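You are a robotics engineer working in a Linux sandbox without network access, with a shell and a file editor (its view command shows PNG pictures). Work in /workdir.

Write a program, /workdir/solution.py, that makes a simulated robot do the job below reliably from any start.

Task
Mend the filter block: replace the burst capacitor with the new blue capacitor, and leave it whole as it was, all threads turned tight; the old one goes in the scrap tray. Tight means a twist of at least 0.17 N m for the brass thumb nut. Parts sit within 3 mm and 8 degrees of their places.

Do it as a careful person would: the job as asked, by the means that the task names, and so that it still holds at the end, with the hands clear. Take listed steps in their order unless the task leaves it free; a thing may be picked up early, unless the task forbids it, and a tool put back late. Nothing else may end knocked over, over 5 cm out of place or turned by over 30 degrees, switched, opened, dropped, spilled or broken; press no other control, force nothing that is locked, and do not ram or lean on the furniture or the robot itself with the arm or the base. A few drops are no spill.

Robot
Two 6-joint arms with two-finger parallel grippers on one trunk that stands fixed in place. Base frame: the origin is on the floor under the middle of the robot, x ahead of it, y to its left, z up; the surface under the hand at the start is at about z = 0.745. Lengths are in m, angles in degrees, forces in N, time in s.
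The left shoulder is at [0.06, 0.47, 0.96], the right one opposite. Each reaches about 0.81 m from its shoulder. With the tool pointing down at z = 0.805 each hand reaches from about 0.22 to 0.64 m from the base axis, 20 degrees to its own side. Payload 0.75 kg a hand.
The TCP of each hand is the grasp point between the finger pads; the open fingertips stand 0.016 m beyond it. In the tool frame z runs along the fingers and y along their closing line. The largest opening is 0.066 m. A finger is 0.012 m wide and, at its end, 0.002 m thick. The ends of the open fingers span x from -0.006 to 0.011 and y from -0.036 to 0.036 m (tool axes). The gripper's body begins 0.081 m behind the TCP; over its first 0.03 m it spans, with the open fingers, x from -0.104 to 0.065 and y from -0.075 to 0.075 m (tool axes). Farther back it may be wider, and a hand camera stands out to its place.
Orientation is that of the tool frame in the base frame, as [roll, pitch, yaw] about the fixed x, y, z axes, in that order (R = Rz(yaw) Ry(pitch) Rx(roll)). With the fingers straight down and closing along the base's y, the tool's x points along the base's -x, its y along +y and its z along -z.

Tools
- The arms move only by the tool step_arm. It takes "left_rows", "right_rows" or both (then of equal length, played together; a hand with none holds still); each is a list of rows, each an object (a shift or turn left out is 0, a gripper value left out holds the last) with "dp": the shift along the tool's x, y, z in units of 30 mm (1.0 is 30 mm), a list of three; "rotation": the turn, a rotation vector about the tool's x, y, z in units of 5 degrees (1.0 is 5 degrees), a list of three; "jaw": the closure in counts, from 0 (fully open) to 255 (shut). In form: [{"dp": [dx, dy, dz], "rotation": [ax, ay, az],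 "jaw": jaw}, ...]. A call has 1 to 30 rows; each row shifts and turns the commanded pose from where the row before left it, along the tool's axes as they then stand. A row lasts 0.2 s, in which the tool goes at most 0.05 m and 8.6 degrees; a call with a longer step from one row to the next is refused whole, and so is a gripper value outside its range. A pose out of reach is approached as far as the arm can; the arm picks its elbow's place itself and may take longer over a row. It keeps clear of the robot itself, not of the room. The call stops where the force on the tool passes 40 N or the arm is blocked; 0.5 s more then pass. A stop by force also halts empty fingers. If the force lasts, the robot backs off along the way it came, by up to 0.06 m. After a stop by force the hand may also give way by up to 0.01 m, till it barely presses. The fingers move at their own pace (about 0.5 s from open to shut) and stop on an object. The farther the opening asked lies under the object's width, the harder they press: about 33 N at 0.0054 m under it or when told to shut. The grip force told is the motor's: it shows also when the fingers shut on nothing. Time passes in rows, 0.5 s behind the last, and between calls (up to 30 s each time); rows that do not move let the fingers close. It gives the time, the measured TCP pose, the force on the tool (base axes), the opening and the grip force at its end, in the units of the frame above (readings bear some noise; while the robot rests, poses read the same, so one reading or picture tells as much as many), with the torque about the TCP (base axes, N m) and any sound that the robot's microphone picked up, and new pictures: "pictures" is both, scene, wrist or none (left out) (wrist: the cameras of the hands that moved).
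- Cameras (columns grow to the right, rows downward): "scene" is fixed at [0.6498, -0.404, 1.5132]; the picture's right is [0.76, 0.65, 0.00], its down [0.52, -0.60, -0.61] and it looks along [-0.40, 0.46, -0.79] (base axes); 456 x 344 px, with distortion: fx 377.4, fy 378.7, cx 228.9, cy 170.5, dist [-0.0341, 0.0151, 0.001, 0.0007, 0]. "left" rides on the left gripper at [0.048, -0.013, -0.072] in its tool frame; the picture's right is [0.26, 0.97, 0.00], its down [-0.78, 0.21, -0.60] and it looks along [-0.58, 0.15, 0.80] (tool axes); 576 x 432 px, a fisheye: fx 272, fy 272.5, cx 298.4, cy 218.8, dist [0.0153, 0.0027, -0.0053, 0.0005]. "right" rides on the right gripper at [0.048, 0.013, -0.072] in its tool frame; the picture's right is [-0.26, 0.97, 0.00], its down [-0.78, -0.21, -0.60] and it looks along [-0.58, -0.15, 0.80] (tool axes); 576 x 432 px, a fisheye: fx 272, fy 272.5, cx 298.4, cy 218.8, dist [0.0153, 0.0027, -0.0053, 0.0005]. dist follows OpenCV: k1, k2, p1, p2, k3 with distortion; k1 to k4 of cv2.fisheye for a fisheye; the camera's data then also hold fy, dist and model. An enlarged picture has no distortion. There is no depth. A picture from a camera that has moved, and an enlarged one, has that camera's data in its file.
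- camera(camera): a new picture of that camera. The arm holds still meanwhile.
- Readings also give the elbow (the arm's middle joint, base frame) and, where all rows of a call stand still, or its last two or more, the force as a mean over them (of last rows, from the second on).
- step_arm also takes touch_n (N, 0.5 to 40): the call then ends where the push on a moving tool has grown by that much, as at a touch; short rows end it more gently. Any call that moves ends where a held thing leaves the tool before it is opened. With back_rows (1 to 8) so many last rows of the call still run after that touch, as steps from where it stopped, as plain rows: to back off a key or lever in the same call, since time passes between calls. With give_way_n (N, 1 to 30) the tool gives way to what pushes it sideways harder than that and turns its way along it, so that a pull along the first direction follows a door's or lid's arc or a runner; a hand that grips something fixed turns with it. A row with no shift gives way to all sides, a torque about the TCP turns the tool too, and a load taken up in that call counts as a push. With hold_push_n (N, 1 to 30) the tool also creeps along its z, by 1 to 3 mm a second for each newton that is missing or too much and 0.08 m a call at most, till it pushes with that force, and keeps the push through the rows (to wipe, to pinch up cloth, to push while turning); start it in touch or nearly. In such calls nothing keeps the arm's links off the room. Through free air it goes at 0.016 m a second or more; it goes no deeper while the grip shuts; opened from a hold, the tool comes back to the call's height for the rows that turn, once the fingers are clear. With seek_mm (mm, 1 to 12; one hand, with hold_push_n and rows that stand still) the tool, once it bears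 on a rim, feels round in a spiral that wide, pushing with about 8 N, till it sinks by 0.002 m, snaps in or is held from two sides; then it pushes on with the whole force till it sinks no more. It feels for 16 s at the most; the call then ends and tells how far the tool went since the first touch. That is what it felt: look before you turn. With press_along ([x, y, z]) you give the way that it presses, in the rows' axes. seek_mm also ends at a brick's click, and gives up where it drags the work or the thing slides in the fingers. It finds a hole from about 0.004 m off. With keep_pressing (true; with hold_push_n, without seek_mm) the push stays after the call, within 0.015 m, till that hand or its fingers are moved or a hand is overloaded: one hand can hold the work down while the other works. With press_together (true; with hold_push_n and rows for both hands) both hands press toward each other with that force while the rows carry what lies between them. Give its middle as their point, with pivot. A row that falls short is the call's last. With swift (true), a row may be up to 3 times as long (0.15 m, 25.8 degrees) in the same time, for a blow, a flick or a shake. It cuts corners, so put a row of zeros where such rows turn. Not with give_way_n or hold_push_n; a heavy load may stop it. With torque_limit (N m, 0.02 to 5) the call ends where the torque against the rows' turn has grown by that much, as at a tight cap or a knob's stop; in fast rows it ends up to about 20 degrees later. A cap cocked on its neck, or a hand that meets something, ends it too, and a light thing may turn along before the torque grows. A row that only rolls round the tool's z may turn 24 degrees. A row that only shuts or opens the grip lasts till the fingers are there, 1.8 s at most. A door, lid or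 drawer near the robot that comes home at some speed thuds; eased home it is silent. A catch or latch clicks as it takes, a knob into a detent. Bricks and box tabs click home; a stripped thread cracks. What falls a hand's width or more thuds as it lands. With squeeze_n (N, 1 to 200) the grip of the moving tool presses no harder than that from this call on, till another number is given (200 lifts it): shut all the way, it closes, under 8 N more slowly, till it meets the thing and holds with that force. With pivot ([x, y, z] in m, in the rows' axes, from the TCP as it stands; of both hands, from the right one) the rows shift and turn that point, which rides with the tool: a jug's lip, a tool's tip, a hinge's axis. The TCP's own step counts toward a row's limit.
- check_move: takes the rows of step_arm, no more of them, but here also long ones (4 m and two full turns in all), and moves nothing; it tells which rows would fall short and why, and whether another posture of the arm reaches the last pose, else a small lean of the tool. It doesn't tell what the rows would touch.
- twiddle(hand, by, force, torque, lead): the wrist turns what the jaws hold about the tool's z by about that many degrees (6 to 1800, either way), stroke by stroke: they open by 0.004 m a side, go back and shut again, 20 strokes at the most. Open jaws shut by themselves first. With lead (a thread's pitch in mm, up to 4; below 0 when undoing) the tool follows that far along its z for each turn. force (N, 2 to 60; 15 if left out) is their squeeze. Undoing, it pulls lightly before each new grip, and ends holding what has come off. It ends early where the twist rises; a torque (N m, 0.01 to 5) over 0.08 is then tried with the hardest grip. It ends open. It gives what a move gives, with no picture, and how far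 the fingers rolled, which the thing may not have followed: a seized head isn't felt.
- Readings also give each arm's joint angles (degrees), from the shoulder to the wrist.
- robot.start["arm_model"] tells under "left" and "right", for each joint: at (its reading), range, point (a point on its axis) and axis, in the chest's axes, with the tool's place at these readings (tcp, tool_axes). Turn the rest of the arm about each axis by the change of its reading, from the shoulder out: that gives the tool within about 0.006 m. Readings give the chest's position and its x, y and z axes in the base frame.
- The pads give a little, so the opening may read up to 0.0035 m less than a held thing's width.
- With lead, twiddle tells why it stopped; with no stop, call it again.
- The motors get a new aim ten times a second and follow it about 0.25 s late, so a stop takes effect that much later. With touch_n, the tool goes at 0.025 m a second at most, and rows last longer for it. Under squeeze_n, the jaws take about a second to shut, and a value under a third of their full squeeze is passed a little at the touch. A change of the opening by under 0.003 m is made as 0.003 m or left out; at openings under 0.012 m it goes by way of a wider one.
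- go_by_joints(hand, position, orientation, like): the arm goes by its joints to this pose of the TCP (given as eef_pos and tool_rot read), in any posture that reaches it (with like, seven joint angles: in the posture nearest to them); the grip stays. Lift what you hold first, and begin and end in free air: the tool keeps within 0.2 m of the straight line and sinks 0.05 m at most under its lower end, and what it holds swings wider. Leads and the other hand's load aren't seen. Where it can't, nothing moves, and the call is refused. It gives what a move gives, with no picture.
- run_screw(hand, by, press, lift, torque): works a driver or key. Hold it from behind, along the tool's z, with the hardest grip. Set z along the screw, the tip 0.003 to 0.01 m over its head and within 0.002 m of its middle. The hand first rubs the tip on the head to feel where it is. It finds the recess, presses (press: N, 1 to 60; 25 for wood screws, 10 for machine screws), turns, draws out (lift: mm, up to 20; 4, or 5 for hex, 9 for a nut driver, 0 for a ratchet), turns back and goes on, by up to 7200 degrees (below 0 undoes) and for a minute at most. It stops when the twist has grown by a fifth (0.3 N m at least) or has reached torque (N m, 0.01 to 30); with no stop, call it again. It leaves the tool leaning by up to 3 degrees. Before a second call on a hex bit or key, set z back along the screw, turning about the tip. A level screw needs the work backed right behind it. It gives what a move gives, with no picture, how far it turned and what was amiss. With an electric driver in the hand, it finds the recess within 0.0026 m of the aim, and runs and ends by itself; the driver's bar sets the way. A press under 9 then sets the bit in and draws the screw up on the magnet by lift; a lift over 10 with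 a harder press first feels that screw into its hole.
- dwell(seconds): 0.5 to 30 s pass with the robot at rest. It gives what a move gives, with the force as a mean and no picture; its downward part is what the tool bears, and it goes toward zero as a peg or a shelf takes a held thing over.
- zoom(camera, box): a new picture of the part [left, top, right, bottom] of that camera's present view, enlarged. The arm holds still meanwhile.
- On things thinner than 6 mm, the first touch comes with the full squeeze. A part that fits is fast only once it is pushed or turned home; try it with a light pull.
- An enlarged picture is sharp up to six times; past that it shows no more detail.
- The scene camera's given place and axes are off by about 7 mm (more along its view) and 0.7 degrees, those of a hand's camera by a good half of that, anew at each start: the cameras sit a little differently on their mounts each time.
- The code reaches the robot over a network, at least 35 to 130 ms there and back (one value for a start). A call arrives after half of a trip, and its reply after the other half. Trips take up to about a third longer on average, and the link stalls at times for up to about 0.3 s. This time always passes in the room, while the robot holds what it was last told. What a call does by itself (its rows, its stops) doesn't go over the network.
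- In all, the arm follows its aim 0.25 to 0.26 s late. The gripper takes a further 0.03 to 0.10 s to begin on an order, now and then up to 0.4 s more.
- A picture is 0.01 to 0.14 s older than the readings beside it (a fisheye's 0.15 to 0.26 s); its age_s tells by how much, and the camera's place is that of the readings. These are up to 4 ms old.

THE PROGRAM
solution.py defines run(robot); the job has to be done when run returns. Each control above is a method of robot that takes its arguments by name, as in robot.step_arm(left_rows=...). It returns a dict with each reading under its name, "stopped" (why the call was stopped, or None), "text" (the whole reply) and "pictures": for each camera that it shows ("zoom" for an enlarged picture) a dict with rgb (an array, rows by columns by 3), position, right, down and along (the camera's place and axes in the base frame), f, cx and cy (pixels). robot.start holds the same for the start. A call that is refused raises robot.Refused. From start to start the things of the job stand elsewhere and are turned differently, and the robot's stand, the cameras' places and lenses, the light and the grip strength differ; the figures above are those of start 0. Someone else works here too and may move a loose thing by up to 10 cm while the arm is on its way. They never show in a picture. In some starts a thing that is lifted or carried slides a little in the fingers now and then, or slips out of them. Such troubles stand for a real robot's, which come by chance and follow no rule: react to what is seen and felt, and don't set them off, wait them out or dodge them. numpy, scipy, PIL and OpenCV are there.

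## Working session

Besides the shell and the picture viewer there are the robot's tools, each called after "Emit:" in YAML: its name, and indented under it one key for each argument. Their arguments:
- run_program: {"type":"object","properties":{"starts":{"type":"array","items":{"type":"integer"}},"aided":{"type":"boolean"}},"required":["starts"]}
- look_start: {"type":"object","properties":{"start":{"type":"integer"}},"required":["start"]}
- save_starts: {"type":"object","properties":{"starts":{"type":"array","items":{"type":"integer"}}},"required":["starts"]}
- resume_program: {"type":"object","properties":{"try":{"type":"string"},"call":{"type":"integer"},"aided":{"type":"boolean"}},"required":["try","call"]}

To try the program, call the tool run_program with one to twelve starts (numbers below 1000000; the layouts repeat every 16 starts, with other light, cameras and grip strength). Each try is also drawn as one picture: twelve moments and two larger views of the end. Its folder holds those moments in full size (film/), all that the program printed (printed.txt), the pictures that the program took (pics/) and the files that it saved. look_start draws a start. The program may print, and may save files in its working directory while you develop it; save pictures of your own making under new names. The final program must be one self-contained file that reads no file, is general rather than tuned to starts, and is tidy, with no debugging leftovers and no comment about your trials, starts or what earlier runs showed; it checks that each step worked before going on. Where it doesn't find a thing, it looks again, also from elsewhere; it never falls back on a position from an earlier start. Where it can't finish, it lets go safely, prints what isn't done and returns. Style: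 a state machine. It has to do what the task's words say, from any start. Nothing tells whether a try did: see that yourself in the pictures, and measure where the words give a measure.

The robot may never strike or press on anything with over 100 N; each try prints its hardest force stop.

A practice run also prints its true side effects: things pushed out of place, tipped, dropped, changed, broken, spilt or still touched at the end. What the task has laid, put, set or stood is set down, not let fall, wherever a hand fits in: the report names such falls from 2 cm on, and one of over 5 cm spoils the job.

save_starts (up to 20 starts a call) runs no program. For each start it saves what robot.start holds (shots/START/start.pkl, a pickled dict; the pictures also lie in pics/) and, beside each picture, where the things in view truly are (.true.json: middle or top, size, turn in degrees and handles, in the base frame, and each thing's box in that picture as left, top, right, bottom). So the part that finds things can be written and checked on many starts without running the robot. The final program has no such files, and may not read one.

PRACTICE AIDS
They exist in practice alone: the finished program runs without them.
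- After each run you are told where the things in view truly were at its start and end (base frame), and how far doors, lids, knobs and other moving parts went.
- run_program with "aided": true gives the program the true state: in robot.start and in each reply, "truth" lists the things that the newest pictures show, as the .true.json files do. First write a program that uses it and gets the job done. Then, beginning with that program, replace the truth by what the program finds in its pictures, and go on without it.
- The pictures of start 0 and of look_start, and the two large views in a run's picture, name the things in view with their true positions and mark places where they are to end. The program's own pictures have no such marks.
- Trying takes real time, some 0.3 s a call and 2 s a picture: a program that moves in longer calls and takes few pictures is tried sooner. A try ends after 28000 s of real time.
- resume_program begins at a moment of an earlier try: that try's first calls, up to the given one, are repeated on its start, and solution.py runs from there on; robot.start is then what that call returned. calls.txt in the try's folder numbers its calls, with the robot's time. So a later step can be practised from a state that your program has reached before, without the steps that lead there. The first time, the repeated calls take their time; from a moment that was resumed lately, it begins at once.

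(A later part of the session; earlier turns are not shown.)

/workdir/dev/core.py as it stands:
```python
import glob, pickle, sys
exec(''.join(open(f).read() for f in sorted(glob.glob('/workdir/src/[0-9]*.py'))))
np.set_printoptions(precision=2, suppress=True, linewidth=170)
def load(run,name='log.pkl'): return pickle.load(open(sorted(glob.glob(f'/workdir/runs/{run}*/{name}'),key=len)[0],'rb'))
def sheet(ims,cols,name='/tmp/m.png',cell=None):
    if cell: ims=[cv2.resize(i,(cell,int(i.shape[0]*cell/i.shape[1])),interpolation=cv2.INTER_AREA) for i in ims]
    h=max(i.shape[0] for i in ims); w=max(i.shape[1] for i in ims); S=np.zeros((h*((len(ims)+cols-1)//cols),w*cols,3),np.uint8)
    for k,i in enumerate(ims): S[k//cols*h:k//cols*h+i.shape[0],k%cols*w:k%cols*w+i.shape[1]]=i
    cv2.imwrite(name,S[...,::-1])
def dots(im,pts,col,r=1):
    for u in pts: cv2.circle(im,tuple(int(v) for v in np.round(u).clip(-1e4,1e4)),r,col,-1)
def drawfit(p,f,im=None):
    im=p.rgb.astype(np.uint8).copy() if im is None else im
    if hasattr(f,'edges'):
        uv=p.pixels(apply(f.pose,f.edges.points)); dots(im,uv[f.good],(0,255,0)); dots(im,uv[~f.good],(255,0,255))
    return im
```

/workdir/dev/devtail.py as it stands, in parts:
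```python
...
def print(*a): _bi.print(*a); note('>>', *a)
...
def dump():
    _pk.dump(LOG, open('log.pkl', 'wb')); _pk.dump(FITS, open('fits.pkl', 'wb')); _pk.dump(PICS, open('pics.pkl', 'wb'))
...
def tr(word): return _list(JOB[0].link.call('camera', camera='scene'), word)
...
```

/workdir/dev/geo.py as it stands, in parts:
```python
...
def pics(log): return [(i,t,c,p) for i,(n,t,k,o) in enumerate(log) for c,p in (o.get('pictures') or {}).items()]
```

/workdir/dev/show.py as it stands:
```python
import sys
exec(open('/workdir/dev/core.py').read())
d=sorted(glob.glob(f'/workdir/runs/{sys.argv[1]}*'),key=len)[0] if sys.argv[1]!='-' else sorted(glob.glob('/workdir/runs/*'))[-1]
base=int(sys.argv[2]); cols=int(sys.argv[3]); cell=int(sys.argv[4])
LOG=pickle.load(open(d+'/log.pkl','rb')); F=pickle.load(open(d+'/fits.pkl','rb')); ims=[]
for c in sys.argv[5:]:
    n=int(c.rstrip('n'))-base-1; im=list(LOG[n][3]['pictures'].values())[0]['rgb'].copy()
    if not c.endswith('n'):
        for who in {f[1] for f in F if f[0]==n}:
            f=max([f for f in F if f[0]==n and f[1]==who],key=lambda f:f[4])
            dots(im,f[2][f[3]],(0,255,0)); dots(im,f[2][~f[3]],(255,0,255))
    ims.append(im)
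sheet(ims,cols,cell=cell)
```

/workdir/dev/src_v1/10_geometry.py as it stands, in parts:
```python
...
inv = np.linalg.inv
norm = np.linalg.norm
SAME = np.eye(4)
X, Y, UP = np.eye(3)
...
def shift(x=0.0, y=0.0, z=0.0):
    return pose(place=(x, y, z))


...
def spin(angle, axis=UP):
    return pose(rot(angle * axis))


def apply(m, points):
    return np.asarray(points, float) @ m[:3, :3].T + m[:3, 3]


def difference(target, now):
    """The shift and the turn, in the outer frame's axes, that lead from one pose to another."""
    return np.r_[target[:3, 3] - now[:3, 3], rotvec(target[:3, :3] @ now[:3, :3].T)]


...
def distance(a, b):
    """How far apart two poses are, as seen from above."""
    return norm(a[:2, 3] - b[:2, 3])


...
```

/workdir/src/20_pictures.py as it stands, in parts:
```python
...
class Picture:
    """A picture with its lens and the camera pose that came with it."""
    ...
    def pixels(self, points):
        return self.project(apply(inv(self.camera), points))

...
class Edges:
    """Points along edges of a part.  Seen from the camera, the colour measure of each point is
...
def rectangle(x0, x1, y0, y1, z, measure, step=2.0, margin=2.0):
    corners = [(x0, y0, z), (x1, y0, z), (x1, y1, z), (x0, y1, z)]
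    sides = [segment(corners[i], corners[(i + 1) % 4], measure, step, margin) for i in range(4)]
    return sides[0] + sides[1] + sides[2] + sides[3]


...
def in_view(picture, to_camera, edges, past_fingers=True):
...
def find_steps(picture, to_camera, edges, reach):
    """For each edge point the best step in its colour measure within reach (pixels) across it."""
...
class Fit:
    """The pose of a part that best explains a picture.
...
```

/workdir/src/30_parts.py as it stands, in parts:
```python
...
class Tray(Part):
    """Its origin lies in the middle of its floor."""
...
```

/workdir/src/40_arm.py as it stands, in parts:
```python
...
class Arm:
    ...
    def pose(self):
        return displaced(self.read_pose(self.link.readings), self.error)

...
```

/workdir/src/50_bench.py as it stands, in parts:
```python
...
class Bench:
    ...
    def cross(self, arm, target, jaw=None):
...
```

Emit:
run_program:
  starts: [0,1,4,7]
  aided: true

```text
start 0: the program ran to its end; ended at 627 s after 348 calls; force stops 0; side effects: none; picture: runs/029_start0/film.png
truly, at the start (base frame, m): grey filter cover middle [0.375, 0.03, 0.8], turned -90.0 degrees; blue capacitor middle [0.472, 0.245, 0.768], turned 171.0 degrees; brass thumb nut middle [0.375, 0.094, 0.823], turned -90.0 degrees; brass thumb nut middle [0.375, -0.034, 0.823], turned -90.0 degrees; scrap tray top [0.398, -0.195, 0.761], turned -90.0 degrees; scrap tray middle [0.398, -0.195, 0.769], turned -90.0 degrees; filter block middle [0.403, 0.03, 0.793], turned -90.0 degrees; filter board middle [0.388, 0.03, 0.761], turned -90.0 degrees; speaker plug middle [0.528, -0.17, 0.752], turned -177.0 degrees; dummy load middle [0.608, -0.09, 0.781], turned -90.0 degrees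; speaker lead middle [0.574, -0.315, 0.748]; spare preamp valve middle [0.585, 0.245, 0.798], turned -90.0 degrees; spare rectifier valve middle [0.58, 0.36, 0.815], turned -90.0 degrees; amplifier plug middle [0.705, 0.022, 0.793], turned -90.0 degrees; valve rack middle [0.565, 0.3, 0.756], turned -90.0 degrees; spare power valve middle [0.58, 0.42, 0.817], turned -90.0 degrees
truly, at the end (base frame, m): grey filter cover middle [0.375, 0.028, 0.8], turned -90.0 degrees; brass thumb nut middle [0.297, 0.048, 0.762], turned 175.0 degrees; brass thumb nut middle [0.386, -0.2, 0.766], turned 144.0 degrees; burst capacitor middle [0.403, -0.229, 0.772], turned -64.0 degrees; scrap tray top [0.399, -0.202, 0.761], turned -91.0 degrees; scrap tray middle [0.399, -0.202, 0.769], turned -91.0 degrees; spare rectifier valve middle [0.58, 0.36, 0.815], turned -90.0 degrees; spare power valve middle [0.58, 0.42, 0.817], turned -90.0 degrees; valve rack middle [0.565, 0.3, 0.756], turned -90.0 degrees; spare preamp valve middle [0.585, 0.245, 0.798], turned -90.0 degrees; speaker lead middle [0.574, -0.315, 0.748]; speaker plug middle [0.528, -0.17, 0.752], turned -177.0 degrees; glass beaker middle [0.63, 0.505, 0.8], turned -90.0 degrees; filter block middle [0.403, 0.029, 0.793], turned -90.0 degrees; filter board middle [0.388, 0.03, 0.761], turned -90.0 degrees; rectifier retainer middle [0.623, -0.637, 0.857], turned to -0.0 degrees (shut 0.0, open 14.0)
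truly, parts that move: test button slides from 0 (shut) to 2 (open) mm: -0 at the start, -0 to -0 on the way, -0 at the end; valve type knob turns from -50 (shut) to 100 (open) degrees: -0 at the start, -0 to -0 on the way, -0 at the end; bench outlet switch turns from -12 (shut) to 12 (open) degrees: -12 at the start, -12 to -12 on the way, -12 at the end; rectifier retainer turns from 0 (shut) to 14 (open) degrees: -0 at the start, -0 to -0 on the way, -0 at the end
seat_cover: the left camera cannot make out the block
seat_cover: the left camera cannot make out the block
seat_cover: the left camera cannot make out the block
seat_cover: the left camera cannot make out the block

start 1: the program ran to its end; ended at 516 s after 300 calls; force stops 0; side effects: none; picture: runs/029_start1/film.png
truly, at the start (base frame, m): grey filter cover middle [0.475, 0.13, 0.8], turned -90.0 degrees; blue capacitor middle [0.514, 0.366, 0.768], turned -54.0 degrees; brass thumb nut middle [0.475, 0.194, 0.823], turned -90.0 degrees; brass thumb nut middle [0.475, 0.066, 0.823], turned -90.0 degrees; scrap tray top [0.498, -0.095, 0.761], turned -90.0 degrees; scrap tray middle [0.498, -0.095, 0.769], turned -90.0 degrees; filter block middle [0.503, 0.13, 0.793], turned -90.0 degrees; filter board middle [0.488, 0.13, 0.761], turned -90.0 degrees; speaker plug middle [0.628, -0.07, 0.752], turned -177.0 degrees; blackened fuse middle [0.637, 0.315, 0.779], turned -90.0 degrees; glass fuse middle [0.637, 0.36, 0.779], turned -90.0 degrees; dummy load middle [0.708, 0.01, 0.781], turned -90.0 degrees; spare preamp valve middle [0.685, 0.345, 0.798], turned -90.0 degrees; speaker lead middle [0.674, -0.215, 0.748]; spare rectifier valve middle [0.68, 0.46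, 0.815], turned -90.0 degrees; valve rack middle [0.665, 0.4, 0.756], turned -90.0 degrees
truly, at the end (base frame, m): grey filter cover middle [0.476, 0.129, 0.8], turned -90.0 degrees; brass thumb nut middle [0.398, 0.15, 0.762], turned 173.0 degrees; brass thumb nut middle [0.397, 0.097, 0.762], turned 173.0 degrees; burst capacitor middle [0.479, -0.082, 0.772], turned -149.0 degrees; scrap tray top [0.498, -0.095, 0.761], turned -90.0 degrees; filter block middle [0.503, 0.129, 0.793], turned -90.0 degrees; filter board middle [0.488, 0.13, 0.761], turned -90.0 degrees; glass fuse middle [0.637, 0.36, 0.779], turned -90.0 degrees; blackened fuse middle [0.637, 0.315, 0.779], turned -90.0 degrees; scrap tray middle [0.498, -0.095, 0.769], turned -90.0 degrees; valve rack middle [0.665, 0.4, 0.756], turned -90.0 degrees
truly, parts that move: test button slides from 0 (shut) to 2 (open) mm: -0 at the start, -0 to -0 on the way, -0 at the end; valve type knob turns from -50 (shut) to 100 (open) degrees: -0 at the start, -0 to -0 on the way, -0 at the end; bench outlet switch turns from -12 (shut) to 12 (open) degrees: -12 at the start, -12 to -12 on the way, -12 at the end; valve tester switch turns from -12 (shut) to 12 (open) degrees: -12 at the start, -12 to -12 on the way, -12 at the end
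seat_cover: the left camera cannot make out the block
seat_cover: the left camera cannot make out the block
seat_cover: the left camera cannot make out the block
seat_cover: the left camera cannot make out the block

start 4: the program ran to its end; ended at 557 s after 335 calls; force stops 0; side effects: none; picture: runs/029_start4/film.png
truly, at the start (base frame, m): grey filter cover middle [0.425, -0.02, 0.8], turned -90.0 degrees; blue capacitor middle [0.411, 0.216, 0.768], turned 60.0 degrees; brass thumb nut middle [0.425, 0.044, 0.823], turned -90.0 degrees; brass thumb nut middle [0.425, -0.084, 0.823], turned -90.0 degrees; scrap tray top [0.448, -0.245, 0.761], turned -90.0 degrees; filter block middle [0.453, -0.02, 0.793], turned -90.0 degrees; filter board middle [0.438, -0.02, 0.761], turned -90.0 degrees; blackened fuse middle [0.587, 0.165, 0.779], turned -90.0 degrees; scrap tray middle [0.448, -0.245, 0.769], turned -90.0 degrees; spare preamp valve middle [0.635, 0.195, 0.798], turned -90.0 degrees; spare rectifier valve middle [0.63, 0.31, 0.815], turned -90.0 degrees; valve rack middle [0.615, 0.25, 0.756], turned -90.0 degrees; spare power valve middle [0.63, 0.37, 0.817], turned -90.0 degrees; speaker plug middle [0.578, -0.22, 0.752], turned -177.0 degrees
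truly, at the end (base frame, m): grey filter cover middle [0.425, -0.022, 0.8], turned -90.0 degrees; blue capacitor middle [0.424, 0.017, 0.797], turned -90.0 degrees; blue capacitor middle [0.424, -0.021, 0.797], turned -89.0 degrees; blue capacitor middle [0.424, -0.059, 0.797], turned -90.0 degrees; brass thumb nut middle [0.346, -0.003, 0.762], turned 173.0 degrees; brass thumb nut middle [0.445, -0.245, 0.766], turned 141.0 degrees; burst capacitor middle [0.478, -0.229, 0.772], turned -61.0 degrees; scrap tray top [0.45, -0.245, 0.761], turned -91.0 degrees; scrap tray middle [0.45, -0.245, 0.769], turned -91.0 degrees; speaker plug middle [0.578, -0.22, 0.752], turned -177.0 degrees; speaker lead middle [0.624, -0.365, 0.748]; valve rack middle [0.615, 0.25, 0.756], turned -90.0 degrees
truly, parts that move: test button slides from 0 (shut) to 2 (open) mm: -0 at the start, -0 to -0 on the way, -0 at the end; valve type knob turns from -50 (shut) to 100 (open) degrees: -0 at the start, -0 to -0 on the way, -0 at the end; bench outlet switch turns from -12 (shut) to 12 (open) degrees: -12 at the start, -12 to -12 on the way, -12 at the end
seat_cover: the right camera cannot make out the block
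seat_cover: the right camera cannot make out the block
seat_cover: the right camera cannot make out the block
seat_cover: the right camera cannot make out the block

start 7: the program ran to its end; ended at 543 s after 310 calls; force stops 0; side effects: none; picture: runs/029_start7/film.png
truly, at the start (base frame, m): grey filter cover middle [0.375, -0.02, 0.8], turned -90.0 degrees; blue capacitor middle [0.356, 0.11, 0.768], turned 76.0 degrees; brass thumb nut middle [0.375, 0.044, 0.823], turned -90.0 degrees; brass thumb nut middle [0.375, -0.084, 0.823], turned -90.0 degrees; scrap tray top [0.398, -0.245, 0.761], turned -90.0 degrees; scrap tray middle [0.398, -0.245, 0.769], turned -90.0 degrees; blackened fuse middle [0.537, 0.165, 0.779], turned -90.0 degrees; glass fuse middle [0.537, 0.21, 0.779], turned -90.0 degrees; filter block middle [0.403, -0.02, 0.793], turned -90.0 degrees; spare preamp valve middle [0.585, 0.195, 0.798], turned -90.0 degrees; filter board middle [0.388, -0.02, 0.761], turned -90.0 degrees; speaker plug middle [0.528, -0.22, 0.752], turned -177.0 degrees; spare rectifier valve middle [0.58, 0.31, 0.815], turned -90.0 degrees; valve rack middle [0.565, 0.25, 0.756], turned -90.0 degrees; dummy load middle [0.607, -0.14, 0.781], turned -90.0 degrees; spare power valve middle [0.58, 0.37, 0.817], turned -90.0 degrees
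truly, at the end (base frame, m): grey filter cover middle [0.375, -0.02, 0.8], turned -90.0 degrees; brass thumb nut middle [0.301, 0.157, 0.762], turned 143.0 degrees; brass thumb nut middle [0.295, -0.04, 0.762], turned 144.0 degrees; burst capacitor middle [0.421, -0.259, 0.772], turned -60.0 degrees; scrap tray top [0.398, -0.245, 0.761], turned -90.0 degrees; scrap tray middle [0.398, -0.245, 0.769], turned -90.0 degrees; glass fuse middle [0.537, 0.21, 0.779], turned -90.0 degrees; speaker lead middle [0.574, -0.365, 0.748]; speaker plug middle [0.528, -0.22, 0.752], turned -177.0 degrees; valve rack middle [0.565, 0.25, 0.756], turned -90.0 degrees; blackened fuse middle [0.537, 0.165, 0.779], turned -90.0 degrees; spare preamp valve middle [0.585, 0.195, 0.798], turned -90.0 degrees; amplifier cord middle [0.661, -0.378, 0.768]; filter block middle [0.402, -0.021, 0.793], turned -90.0 degrees; filter board middle [0.388, -0.02, 0.761], turned -90.0 degrees; dummy load middle [0.607, -0.14, 0.781], turned -90.0 degrees
truly, parts that move: test button slides from 0 (shut) to 2 (open) mm: -0 at the start, -0 to -0 on the way, -0 at the end; bench outlet switch turns from -12 (shut) to 12 (open) degrees: -12 at the start, -12 to -12 on the way, -12 at the end; valve type knob turns from -50 (shut) to 100 (open) degrees: -0 at the start, -0 to -0 on the way, -0 at the end
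seat_cover: the left camera cannot make out the block
seat_cover: the right camera cannot make out the block
seat_cover: the right camera cannot make out the block
seat_cover: the right camera cannot make out the block
```

```bash
cd /workdir; cat > dev/tr.sh <<'E'
#!/bin/bash
# tr.sh run from-pattern to-pattern [width]
cd /workdir; sed -n "/$2/,/$3/{p;/$3/q}" runs/$1/trace.txt | sed 's/np.float64//g; s/  */ /g; s/\[ /[/g; s/ play\// /; s/ tilt=\[[^]]*\]//; s/ tw=[-0-9.]*//' | cut -c1-${4:-190}
E
chmod +x dev/tr.sh; dev/tr.sh 029_start0 "== scrap_old" ">> seat_cover"
```

```text
== scrap_old at call 131
 #132 t=263 l cross n=15 p=[-83.4 350.3 151.4] j=21 sp=314 F=[2.0, -1.4, 1.0] gap=66.1 
 #133 t=267 r cross n=15 p=[0.7 -4.5 40.7] j=58 sp=587 F=[-3.5, -4.5, -0.5] gap=38.2 
 #134 t=268 r cross n=3 p=[3.6 -4.9 34.6] j=58 sp=580 F=[4.0, 6.6, -0.2] gap=31.1 
 look #135 share 0.98 of 1 spread 0.27 err [0.49 7.64 -2.72 -1.82 -1.6 1.98]
 #136 t=269 r cross n=3 p=[3.6 -2. 18.4] j=57 sp=579 F=[0.7, -0.3, 0.1] gap=31.1 
 look #137 share 0.98 of 1 spread 0.21 err [0.49 7.48 -2.85 -1.78 -1.51 2.05]
 #138 t=271 r enclose n=3 p=[1.3 -3.1 6.6] j=57 sp=578 F=[-2.3, -4.3, 0.9] gap=31.1 
 #139 t=272 r enclose n=3 p=[2.1 -1.9 9.5] j=57 sp=581 F=[-1.9, -3.8, 1.5] gap=31.1 
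 #140 t=274 r enclose n=8 touch=8 p=[4.7 0.5 -7.6] j=58 sp=579 F=[0.6, -0.5, 0.9] gap=31.1 
 #141 t=276 r enclose n=3 touch=8 p=[3.5 -0.5 -9.3] j=58 sp=579 F=[2.4, 4.2, -0.7] gap=31.1 
 #142 t=277 r enclose n=3 p=[-0.2 -2.3 -13.3] j=58 sp=577 F=[3.4, 6.6, -1.5] gap=31.1 
 #143 t=278 r enclose n=3 p=[0.7 -2.5 -11.5] j=58 sp=577 F=[1.4, 1.2, -1.8] gap=31.1 
 #144 t=279 r grip/take n=1 squee=200 p=[0.6 -0.9 -11.1] j=58 sp=577 F=[4.3, 7.0, -0.3] gap=20.5 
 #145 t=282 r lift n=12 p=[-0.5 -1.7 17.3] j=58 sp=580 F=[1.0, 1.2, -1.0] gap=20.5 pop
 #146 t=283 r cross n=2 p=[-0.9 -2.2 51.2] j=58 sp=585 F=[0.5, 0.8, -2.0] gap=20.5 
 #147 t=287 r cross n=15 p=[28.9 -259. 54.8] j=6 sp=435 F=[2.0, 1.7, -1.3] gap=20.5 
 #148 t=288 r cross n=4 p=[27.5 -258.3 30.2] j=5 sp=429 F=[0.9, 0.1, 0.0] gap=20.5 
 look #149 no fit spread inf err [0.49 7.48 -2.85 -1.78 -1.51 2.05]
 recognise scrap tray False share 0.29 of 7 [15.18 -236.68 -59.95] yaw -0 lean 0.4 <scrap t [24, -224, -49] -90.0 0>
 #150 t=290 r cross n=2 p=[26.4 -258.4 51.9] j=5 sp=433 F=[0.4, 1.0, -2.5] gap=20.5 
 #151 t=293 r cross n=15 p=[-80.6 -427.3 152.9] j=16 sp=319 F=[1.9, 2.0, 0.4] gap=20.5 
 #152 t=297 l cross n=14 p=[-31.6 1.8 118.9] j=56 sp=553 F=[-2.6, 5.2, -0.3] gap=66.1 
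 look #153 share 0.99 of 1 spread 0.60 err [-0.42 15.31 -0.11 -0.06 3.26 2.74]
 recognise scrap tray True share 0.53 of 11 [16.89 -239.26 -59.8 ] yaw -0 lean 0.3 <scrap t [24, -224, -49] -90.0 0>
 #154 t=301 l cross n=14 p=[-84.9 350.3 153.1] j=21 sp=315 F=[2.3, -1.9, 0.5] gap=66.1 
 #155 t=304 r cross n=13 p=[29.9 -265.3 46.8] j=5 sp=437 F=[-2.7, -2.1, 0.2] gap=20.5 
 #156 t=306 r cross n=3 p=[31.9 -261.5 31.4] j=5 sp=429 F=[0.6, 0.6, 0.8] gap=20.5 
 look #157 no fit spread inf err [0.49 7.48 -2.85 -1.78 -1.51 2.05]
 recognise scrap tray False share 0.31 of 9 [16.89 -239.26 -59.8 ] yaw -0 lean 0.3 <scrap t [24, -224, -49] -90.0 0>
 #158 t=307 r cross n=2 p=[31.3 -261.4 51.5] j=5 sp=434 F=[0.5, 0.3, -2.5] gap=20.5 
 #159 t=311 r cross n=15 p=[-82.6 -425.7 152.8] j=17 sp=318 F=[2.7, 0.9, 0.0] gap=20.5 
 #160 t=314 l cross n=14 p=[-27.2 0.6 119.9] j=56 sp=558 F=[-3.9, 5.8, -0.3] gap=66.1 
 look #161 share 0.95 of 1 spread 0.58 err [-0.42 15.28 0.07 -0.09 3.3 2.7 ]
 recognise scrap tray True share 0.51 of 11 [16.54 -239.1 -59.81] yaw -0 lean 0.3 <scrap t [24, -224, -49] -90.0 0>
 #162 t=318 l cross n=14 p=[-85.7 348.6 152.1] j=22 sp=314 F=[2.5, -0.9, 1.0] gap=66.1 
 #163 t=322 r cross n=13 p=[30.1 -264.3 45.9] j=6 sp=437 F=[-2.8, -1.4, 0.2] gap=20.5 
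 #164 t=323 r cross n=3 p=[31.5 -260.4 31.3] j=5 sp=428 F=[-0.8, 1.2, 1.3] gap=20.5 
 look #165 no fit spread inf err [0.49 7.48 -2.85 -1.78 -1.51 2.05]
 recognise scrap tray False share 0.33 of 9 [16.54 -239.1 -59.81] yaw -0 lean 0.3 <scrap t [24, -224, -49] -90.0 0>
 #166 t=324 r cross n=2 p=[30.4 -261.8 50.8] j=5 sp=432 F=[0.4, 0.0, -2.4] gap=20.5 
 #167 t=328 r cross n=15 p=[-80.9 -428.2 153.7] j=16 sp=319 F=[1.5, 1.0, 0.2] gap=20.5 
 #168 t=332 l cross n=14 p=[-29.8 4.1 119.1] j=56 sp=552 F=[-3.3, 4.5, -1.2] gap=66.1 
 look #169 share 0.99 of 1 spread 0.59 err [-0.4 15.14 -0.04 -0.09 3.29 2.72]
 recognise scrap tray True share 0.52 of 11 [16.57 -239.4 -59.8 ] yaw 0 lean 0.4 <scrap t [24, -224, -49] -90.0 0>
 #170 t=336 l cross n=14 p=[-85.3 348.1 154. ] j=21 sp=316 F=[2.3, -1.8, 0.6] gap=66.1 
 #171 t=339 r cross n=13 p=[30.1 -264.8 45.7] j=6 sp=436 F=[-2.8, -0.9, -0.2] gap=20.5 
 #172 t=340 r cross n=3 p=[32.8 -259.4 32.9] j=5 sp=431 F=[1.3, 0.9, 0.3] gap=20.5 
 look #173 no fit spread inf err [0.49 7.48 -2.85 -1.78 -1.51 2.05]
 recognise scrap tray False share 0.34 of 9 [16.57 -239.4 -59.8 ] yaw 0 lean 0.4 <scrap t [24, -224, -49] -90.0 0>
 #174 t=342 r cross n=2 p=[31.6 -260.8 50. ] j=4 sp=433 F=[0.5, 0.7, -1.6] gap=20.5 
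 #175 t=345 r cross n=15 p=[-84.1 -427.1 150.2] j=17 sp=314 F=[2.8, 1.8, 0.6] gap=20.5 
 #176 t=349 l cross n=14 p=[-30.3 2.4 120.4] j=56 sp=555 F=[-3.3, 4.1, -0.4] gap=66.1 
 look #177 share 0.97 of 1 spread 0.59 err [-0.4 15.1 0.22 -0.06 3.26 2.71]
 recognise scrap tray True share 0.52 of 11 [16.66 -239.19 -59.81] yaw 0 lean 0.6 <scrap t [24, -224, -49] -90.0 0>
 #178 t=353 l cross n=14 p=[-84.1 349.9 152.4] j=20 sp=315 F=[0.7, -2.1, 1.0] gap=66.1 
 #179 t=356 r cross n=13 p=[28.8 -264.3 45.5] j=5 sp=435 F=[-2.1, -2.2, -0.6] gap=20.5 
 #180 t=358 r cross n=6 p=[32.8 -260.6 -12.3] j=5 sp=423 F=[0.1, -0.2, 0.7] gap=20.5 
 look #181 no fit spread inf err [0.49 7.48 -2.85 -1.78 -1.51 2.05]
 regard #182 burst capacitor True share 0.43 of 5 held [0.44 -0.03 13.53] change [-0.23 -0.03 3.85 0. 6.06 0.01] place [32.58 -261.02 -25.78] <burst c [31, -260, -24] -58.0 12>
 #183 t=360 r set_down n=3 p=[30.6 -261.2 -13.7] j=3 sp=397 F=[-0.2, -0.7, 6.0] gap=20.5 
 #184 t=361 r set_down n=3 p=[31.8 -259.9 -18.6] j=4 sp=396 F=[1.3, 0.2, 12.6] gap=20.5 
 #185 t=362 r set_down n=19 touch=4 p=[32.1 -258.1 -20.8] j=4 sp=397 F=[0.1, 0.9, 1.9] gap=20.5 stopped in row 4 
 #186 t=365 r set_down n=18 touch=7 p=[31.8 -256.4 -29.4] j=4 sp=395 F=[0.2, -0.2, 1.3] gap=20.5 stopped in row 7 
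 #187 t=366 r grip/release n=1 p=[31. -256.3 -29.5] j=4 sp=395 F=[0.5, 1.3, 0.2] gap=31.3 
 #188 t=367 r release n=5 p=[28.4 -259.5 -6.6] j=5 sp=394 F=[2.0, 1.7, -1.8] gap=31.7 
 #189 t=368 r scrap_old n=3 p=[26.3 -259.9 22.9] j=5 sp=399 F=[0.0, -0.3, -2.3] gap=31.7 
 look #190 no fit spread inf err [0.49 7.48 -2.85 -1.78 -1.51 2.05]
== seat_new at call 190
 #191 t=370 r cross n=1 p=[26. -259.7 52.7] j=5 sp=406 F=[1.0, -0.4, -2.0] gap=31.7 
 #192 t=372 r cross n=10 p=[-82.2 -427.5 151. ] j=17 sp=317 F=[2.1, 0.5, 0.2] gap=31.7 
 #193 t=376 l cross n=15 p=[97.4 212.9 44. ] j=-74 sp=485 F=[-2.8, 1.6, -0.7] gap=66.1 
 #194 t=377 l cross n=4 p=[98.9 212.3 10.8] j=-71 sp=469 F=[-0.2, -0.1, 0.1] gap=31.0 
 look #195 share 0.50 of 4 spread inf err [-0.4 15.1 0.22 -0.06 3.26 2.71]
 recognise new capacitor True share 0.91 of 1 [97.3 219. -51.29] yaw -100 lean 0.0 <blue ca [98, 216, -50] 171.0 9>
 #196 t=379 l cross n=3 p=[96.7 217.4 -15.7] j=-72 sp=462 F=[0.7, -0.4, 1.4] gap=31.0 
 look #197 share 0.42 of 5 spread inf err [-0.4 15.1 0.22 -0.06 3.26 2.71]
 recognise new capacitor True share 0.92 of 1 [97.51 217.71 -51.2 ] yaw -101 lean 0.2 <blue ca [98, 216, -50] 171.0 9>
 #198 t=380 l enclose n=3 p=[95.1 218.2 -23.2] j=-72 sp=462 F=[-1.0, 0.0, 2.1] gap=31.0 
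 #199 t=381 l enclose n=3 p=[96.9 215.6 -24. ] j=-73 sp=462 F=[-0.3, 0.7, 1.4] gap=31.0 
 #200 t=383 l enclose n=7 touch=8 p=[98.2 215.4 -38.2] j=-72 sp=462 F=[-3.1, 0.9, 1.3] gap=31.0 
 #201 t=384 l enclose n=2 touch=8 p=[98.7 214.5 -38.7] j=-73 sp=463 F=[-0.2, 0.4, 0.8] gap=31.0 
 #202 t=386 l enclose n=3 p=[95. 216.6 -40.3] j=-73 sp=462 F=[-1.6, 0.2, 0.2] gap=31.0 
 #203 t=387 l enclose n=3 p=[98. 215.6 -40.7] j=-73 sp=462 F=[-0.7, 0.3, 1.1] gap=31.0 
 #204 t=388 l grip/take n=1 squee=200 p=[97.8 216.1 -41.2] j=-72 sp=462 F=[-0.3, 0.6, 0.0] gap=20.5 
 #205 t=391 l lift n=12 p=[97. 216.8 -12.5] j=-72 sp=463 F=[-0.4, 0.0, -1.7] gap=20.5 
 #206 t=392 l cross n=4 p=[96.2 217.4 51.1] j=-72 sp=472 F=[-0.1, 0.2, -2.2] gap=20.5 
 #207 t=396 l cross n=16 p=[0.1 0.8 51.5] j=52 sp=566 F=[-3.5, 5.0, 0.1] gap=20.5 
 #208 t=398 l cross n=4 p=[3.3 -1. 18.1] j=54 sp=548 F=[3.1, -5.1, -1.5] gap=20.5 
 look #209 share 0.98 of 1 spread 0.25 err [1. 15.51 -0.31 -0.28 3.52 3.35]
 regard #210 new capacitor True share 0.84 of 1 held [2.68 0.14 8.43] change [0.63 0.14 -2.08 0. 1.56 -0.08] place [2.01 -0.45 9.17] <blue ca [2, -1, 10] -89.0 8>
 #211 t=399 l line_up n=3 p=[3.9 -0.7 10.6] j=55 sp=544 F=[3.4, -4.9, -1.1] gap=20.5 
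 #212 t=400 l line_up n=3 p=[2.6 -1. 9.7] j=54 sp=544 F=[2.5, -3.7, -1.4] gap=20.5 
 #213 t=401 l line_up n=3 p=[1. 1.5 8.5] j=54 sp=543 F=[1.2, -2.9, -0.9] gap=20.5 
 #214 t=403 l line_up n=3 p=[2.8 -0.8 9. ] j=54 sp=543 F=[1.3, -1.8, -1.1] gap=20.5 
 look #215 share 0.96 of 1 spread 0.20 err [1.43 15.88 -0.63 -0.29 3.58 3.49]
 regard #216 new capacitor True share 0.83 of 1 held [2.69 0.13 8.39] change [0.01 -0.01 -0.03 0. 0.01 0.03] place [0.75 -0.22 0.22] <blue ca [1, -1, 0] -90.0 8>
 #217 t=407 l insert n=25 touch=4 p=[3. 0.1 -12.8] j=54 sp=541 F=[-1.2, 2.0, 0.2] gap=20.5 stopped in row 17 
 regard #218 new capacitor True share 0.66 of 1 held [2.68 0.12 8.42] change [-0.01 -0.01 0.03 -0. 0.05 -0.04] place [0.56 0.33 -21.31] <blue ca [1, 0, -21] -90.0 7>
 #219 t=410 l press/seat_new n=10 hold_=15 p=[3.5 -0.5 -12.9] j=54 sp=541 F=[-6.5, 8.1, 16.8] gap=20.5 snap
 #220 t=413 l press/seat_new n=10 hold_=1 p=[2.6 0.1 -12.5] j=54 sp=541 F=[-1.3, 2.2, 0.7] gap=20.5 
 #221 t=414 l grip/release n=1 p=[3.2 -2.2 -12.8] j=54 sp=541 F=[1.3, -2.4, 0.9] gap=31.7 
 #222 t=415 l release n=5 p=[1.2 1.1 6.4] j=54 sp=542 F=[0.1, 0.9, -1.6] gap=31.7 
== seat_cover at call 222
 #223 t=416 l cross n=2 p=[1.2 1.2 51.5] j=54 sp=549 F=[0.1, -0.1, -1.1] gap=31.7 
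 #224 t=420 l cross n=14 p=[-37.2 216.5 56.7] j=-58 sp=365 F=[2.4, -1.4, -0.9] gap=31.7 
 #225 t=421 l cross n=4 p=[-41.1 219.9 22.2] j=-51 sp=356 F=[0.2, -0.1, 1.4] gap=65.5 
 look #226 share 0.71 of 1 spread 0.98 err [0.03 14.14 0.56 -0.61 2.76 4.3 ]
 recognise cover True share 0.95 of 1 [-37.11 219.78 -24.15] yaw -0 lean 0.4 <grey fi [-38, 219, -43] -90.0 0>
 #227 t=422 l cross n=3 p=[-37.6 219.6 -1.4] j=-51 sp=357 F=[-2.0, 1.3, 0.7] gap=65.5 
 look #228 share 0.64 of 5 spread 0.86 err [-1.27 14.6 0.64 -0.38 2.18 4.63]
 recognise cover True share 0.97 of 1 [-37.98 220.12 -23.83] yaw 0 lean 0.6 <grey fi [-38, 219, -43] -90.0 0>
 #229 t=424 l enclose n=3 p=[-37.6 218. -2.5] j=-52 sp=358 F=[-1.3, 2.2, 1.1] gap=65.5 
 #230 t=427 l enclose n=9 touch=8 p=[-36.6 216.8 -23.6] j=-52 sp=356 F=[0.8, -0.7, 1.1] gap=65.5 
 #231 t=428 l enclose n=3 p=[-39.2 219.2 -24.7] j=-52 sp=357 F=[0.1, -0.5, 0.3] gap=65.5 
 #232 t=429 l enclose n=3 p=[-38.2 218. -25.1] j=-52 sp=356 F=[0.3, -0.7, 1.5] gap=65.5 
 #233 t=430 l grip/take n=1 squee=200 p=[-38.4 218. -25.1] j=-52 sp=356 F=[-0.9, 1.7, 0.7] gap=57.4 
 #234 t=433 l lift n=14 p=[-38.3 218.8 8.9] j=-52 sp=360 F=[0.1, -0.1, -3.0] gap=57.4 
 #235 t=435 l cross n=4 p=[-39.4 219.8 63.5] j=-52 sp=373 F=[-0.3, 0.1, -3.3] gap=57.4 
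 #236 t=438 l cross n=13 p=[1.4 -2.4 59.9] j=-39 sp=560 F=[-2.1, 4.9, -0.9] gap=57.4 
 #237 t=439 l cross n=4 p=[1.6 -5. 32.7] j=-38 sp=554 F=[0.5, -0.5, -0.1] gap=57.4 
 look #238 share 0.91 of 1 spread 2.00 err [-1.22 13.73 -0.37 -0.01 2.28 3.7 ]
 regard #239 cover True share 0.97 of 1 held [2.32 0.2 2.71] change [0.18 0.2 3.92 0.23 -0.13 -0.03] place [1.85 -3.51 29.03] <grey fi [3, -3, 12] -91.0 1>
 #240 t=441 l line_up n=3 p=[-0.8 -2.3 23.6] j=-37 sp=550 F=[1.2, -1.1, 0.0] gap=57.4 
 #241 t=442 l line_up n=3 p=[-2.2 -1.1 25. ] j=-37 sp=550 F=[2.6, -3.4, -3.3] gap=57.2 
 #242 t=443 l line_up n=3 p=[0.5 -2.2 27.3] j=-37 sp=550 F=[2.5, -4.1, -2.4] gap=57.4 
 look #243 share 0.94 of 1 spread 1.89 err [-1.72 13.97 -0.73 0.1 2.36 3.51]
 regard #244 cover True share 0.96 of 1 held [2.32 0.2 2.72] change [0. 0. 0. 0.06 0.02 -0.01] place [0.23 0.35 24.29] <grey fi [2, 0, 8] -90.0 0>
 #245 t=446 l insert n=27 touch=4 p=[0.1 -3.1 20.1] j=-37 sp=549 F=[-0.1, -1.7, 0.4] gap=57.2 stopped in row 10 
 #246 t=466 l press/insert n=2 hold_=6 seek_=5 p=[-2.3 -2.6 1. ] j=-34 sp=539 F=[7.1, -7.6, 7.0] gap=57.4 
 regard #247 cover True share 0.96 of 1 held [2.38 0.37 1.82] change [0.06 0.17 -0.89 0.54 1.06 0.87] place [-1.94 -0.24 -0.86] <grey fi [0, 1, -18] -89.0 0>
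 #248 t=468 l press/seat_cover n=10 hold_=4 p=[-2.4 -2.4 1.1] j=-34 sp=538 F=[7.2, -7.5, 3.4] gap=57.4 
 #249 t=471 l press/seat_cover n=10 hold_=1 p=[-2.4 -2.1 1.1] j=-34 sp=539 F=[7.2, -8.6, 0.7] gap=57.4 
 #250 t=472 l grip/release n=1 p=[-5.4 1.3 0.5] j=-33 sp=538 F=[2.1, -0.6, 1.0] gap=66.1 
 #251 t=473 l release n=4 p=[-5.9 6.9 13.9] j=-33 sp=540 F=[2.9, -0.6, -3.1] gap=66.1 
 #252 t=475 l cross n=4 p=[-9. 6.2 51.1] j=-33 sp=546 F=[-1.2, -0.2, -1.5] gap=66.1 
>> seat_cover: the left camera cannot make out the block
```

```bash
cd /workdir; grep -n "recognise scrap" runs/029_start[147]/trace.txt | cut -c1-170 | sed 's/  */ /g' | head -8; python3 dev/show.py 029_start0 0 2 576 253 149 153 8
```

```text
runs/029_start1/trace.txt:11: recognise scrap tray True share 0.76 of 10 [ 25.58 -226.61 -59.15] yaw 90 lean 0.7 <scrap t [23, -225, -49] -90.0 0>
runs/029_start1/trace.txt:155: recognise scrap tray True share 0.70 of 1 [ 27.13 -224.04 -59.4 ] yaw 90 lean 0.8 <scrap t [24, -225, -49] -90.0 0>
runs/029_start4/trace.txt:9: recognise scrap tray True share 0.72 of 10 [ 25.32 -226.37 -60.47] yaw 90 lean 1.2 <scrap t [23, -225, -49] -90.0 0>
runs/029_start4/trace.txt:164: recognise scrap tray True share 0.60 of 11 [ 24.72 -224.88 -57.41] yaw 90 lean 0.9 <scrap t [24, -224, -49] -90.0 0>
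runs/029_start7/trace.txt:9: recognise scrap tray False share 0.49 of 8 <scrap t [23, -225, -49] -90.0 0>
runs/029_start7/trace.txt:12: recognise scrap tray True share 0.67 of 10 [ 25.38 -227.82 -57.85] yaw 91 lean 1.1 <scrap t [23, -225, -49] -90.0 0>
runs/029_start7/trace.txt:157: recognise scrap tray True share 0.50 of 15 [ 23.89 -224.5 -60.12] yaw 90 lean 1.0 <scrap t [24, -224, -49] -90.0 0>
```

View /tmp/m.png

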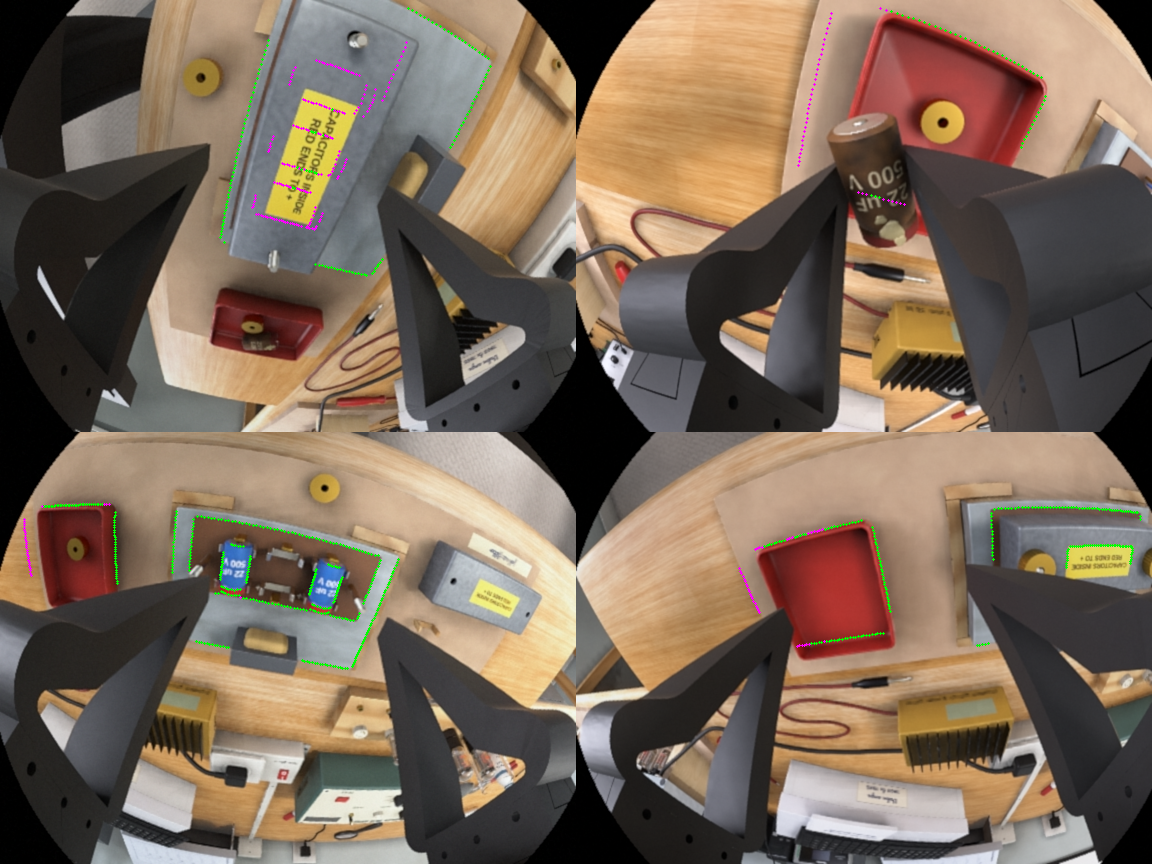

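```bash
cd /workdir; cat > dev/trayfit.py <<'E'
exec(open('/workdir/dev/core.py').read())
import os
V=[]
for d in sorted(glob.glob('/workdir/runs/029*')+glob.glob('/workdir/runs/027*')):
    P=pickle.load(open(d+'/pics.pkl','rb')); L=pickle.load(open(d+'/log.pkl','rb')); org=None
    for n,cam,tool,gap in P:
        if L[n][0]!='camera': continue
        o=L[n][3]; T={x['name']:x for x in o['truth'] if 'centre' in x}
        if 'filter block' in T: org=1000*np.array(T['filter block']['centre'])-[28,0,-25]
        if 'scrap tray' not in T or org is None or cam[1,3]>60: continue
        c=1000*np.array(T['scrap tray']['centre'])-org
        V.append(dict(data=list(o['pictures'].values())[0],cam=cam,tool=tool,gap=gap,true=shift(c[0],c[1],-57)@spin(T['scrap tray']['yaw']+180),run=d[-7:],n=n))
    del L
pickle.dump(V,open('/tmp/tray.pkl','wb')); print(len(V))
E
python3 dev/trayfit.py; cat > dev/t20.py <<'E'
exec(open('/workdir/dev/core.py').read())
V=pickle.load(open('/tmp/tray.pkl','rb')); ims=[]
R={k:[] for k in ('far','near')}
for v in V:
    p=Picture(v['data'],SAME); p.camera=v['cam']; p.tool=v['tool']; p.gap=v['gap']
    eye=apply(inv(v['true']),p.camera[:3,3]); e=Tray.RIM
    n=np.cross(e.directions,UP); out=((eye-e.points)*n).sum(1)
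    for k in range(4):
        side=e[(n@np.array([X,Y,-X,-Y])[k])>.5]; s=in_view(p,inv(p.camera)@v['true'],side)
        if len(s.points)<15: continue
        t,nn,f=find_steps(p,inv(p.camera)@v['true'],s,12); m=np.array([X,Y,-X,-Y])[k]
        r=lambda d:((p.pixels(apply(v['true'],s.points+d*m))-t)*nn).sum(1)
        off=np.median(-r(0)/(r(1)-r(0))); slope=((eye-s.points[0])@m)/(eye[2]-21)
        R['far'].append((k,slope,off))
A=np.array(R['far'])
for k in (0,1):
  for lo in np.arange(-1.6,2,.3):
    s=A[(A[:,0]%2==k)&(A[:,1]>=lo)&(A[:,1]<lo+.3)]
    if len(s): print(k,'%.1f'%(lo+.15),len(s),np.percentile(s[:,2],[25,50,75]))
E
python3 dev/t20.py
```

```text
155
0 -1.5 9 [-1.58 -1.22 -0.85]
0 -1.2 7 [-1.91 -1.78 -1.59]
0 -0.8 7 [-3.22 -3.16 -1.51]
0 -0.5 10 [-1.16 -0.17  0.25]
0 -0.2 11 [-0.05  0.68  1.03]
0 0.1 10 [0.54 0.62 0.88]
0 0.4 3 [5.35 6.3  6.86]
0 0.7 10 [ 2.75 11.91 13.67]
0 1.0 15 [-1.74 -1.09 11.  ]
0 1.2 14 [-0.99 -0.19 11.16]
0 1.6 45 [-7.02 -1.26  0.78]
0 1.9 6 [-1.69  0.26  2.73]
1 -1.5 2 [-1.86 -1.83 -1.8 ]
1 -1.2 4 [-2.07 -0.24  0.75]
1 -0.8 29 [-2.22 -1.7  -0.99]
1 -0.5 30 [-1.42 -1.   -0.59]
1 -0.2 48 [-3.37 -2.29 -1.03]
1 0.1 31 [-1.68 -0.49  1.38]
1 0.4 6 [1.05 1.87 3.51]
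1 1.0 1 [-0.6 -0.6 -0.6]
```

```bash
cd /workdir; cat > dev/t20.py <<'E'
exec(open('/workdir/dev/core.py').read())
V=pickle.load(open('/tmp/tray.pkl','rb')); P=[]; seen=[]
for v in V:
    p=Picture(v['data'],SAME); p.camera=v['cam']; p.tool=v['tool']; p.gap=v['gap']
    if len(in_view(p,inv(p.camera)@v['true'],Tray.RIM).points)<70 or distance(p.camera,v['true'])>260: continue
    if any(r==v['run'] and norm(c-p.camera[:3,3])<25 for r,c in seen): continue
    seen.append((v['run'],p.camera[:3,3])); P.append((p,v['true']))
print(len(P)); q=np.array([50,60,21,0,25.])
def model(eye):
    rim=rectangle(-q[0],q[0],-q[1],q[1],q[2],'red',3,8); n=np.cross(rim.directions,UP)
    foot=Edges(rim.points-q[3]*n-q[4]*UP,rim.directions,'red')
    near=((eye-rim.points)*(n*q[4]-q[3]*UP)).sum(1)>0
    return rim[~near]+foot[near]
def run():
    F=[Fit(p,model,t,(6,6,2,1,1,10)) for p,t in P]
    return np.mean([f.share for f in F])-0.01*np.mean([abs(f.pose[2,3]+57) for f in F]),F
best,F=run(); print(best)
for st in (1.5,.7):
  for i in range(5):
    for d in (st,-st):
        while True:
            q[i]+=d; c,G=run()
            if c>best: best,F=c,G
            else: q[i]-=d; break
  print(q,best)
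print(np.round(sorted(f.share for f in F),2)); print(np.percentile([difference(f.pose,t) for f,(p,t) in zip(F,P)],[5,50,95],axis=0))
o=np.argsort([f.share for f in F]); sheet([drawfit(P[i][0],F[i]) for i in o[[0,1,len(o)//2]]],3,cell=450)
E
time python3 dev/t20.py
```

```text
32
0.7316537905803259
[48.5 58.5 22.5  0.  22. ] 0.7780961791866854
[49.2 57.8 21.8  0.  21.3] 0.793853532251488
[0.45 0.48 0.5  0.58 0.64 0.65 0.69 0.7  0.72 0.76 0.76 0.76 0.78 0.78 0.81 0.83 0.85 0.85 0.86 0.91 0.91 0.91 0.91 0.92 0.93 0.94 0.94 0.95 0.97 0.97 0.97 0.98]
[[-2.76 -1.64 -1.47 -0.63 -0.95 -0.42]
 [-0.39  0.71  0.03  0.08 -0.11  0.15]
 [ 2.01  3.43  1.55  0.63  0.58  0.55]]
real	0m23.327s
user	0m23.349s
sys	0m0.164s
```

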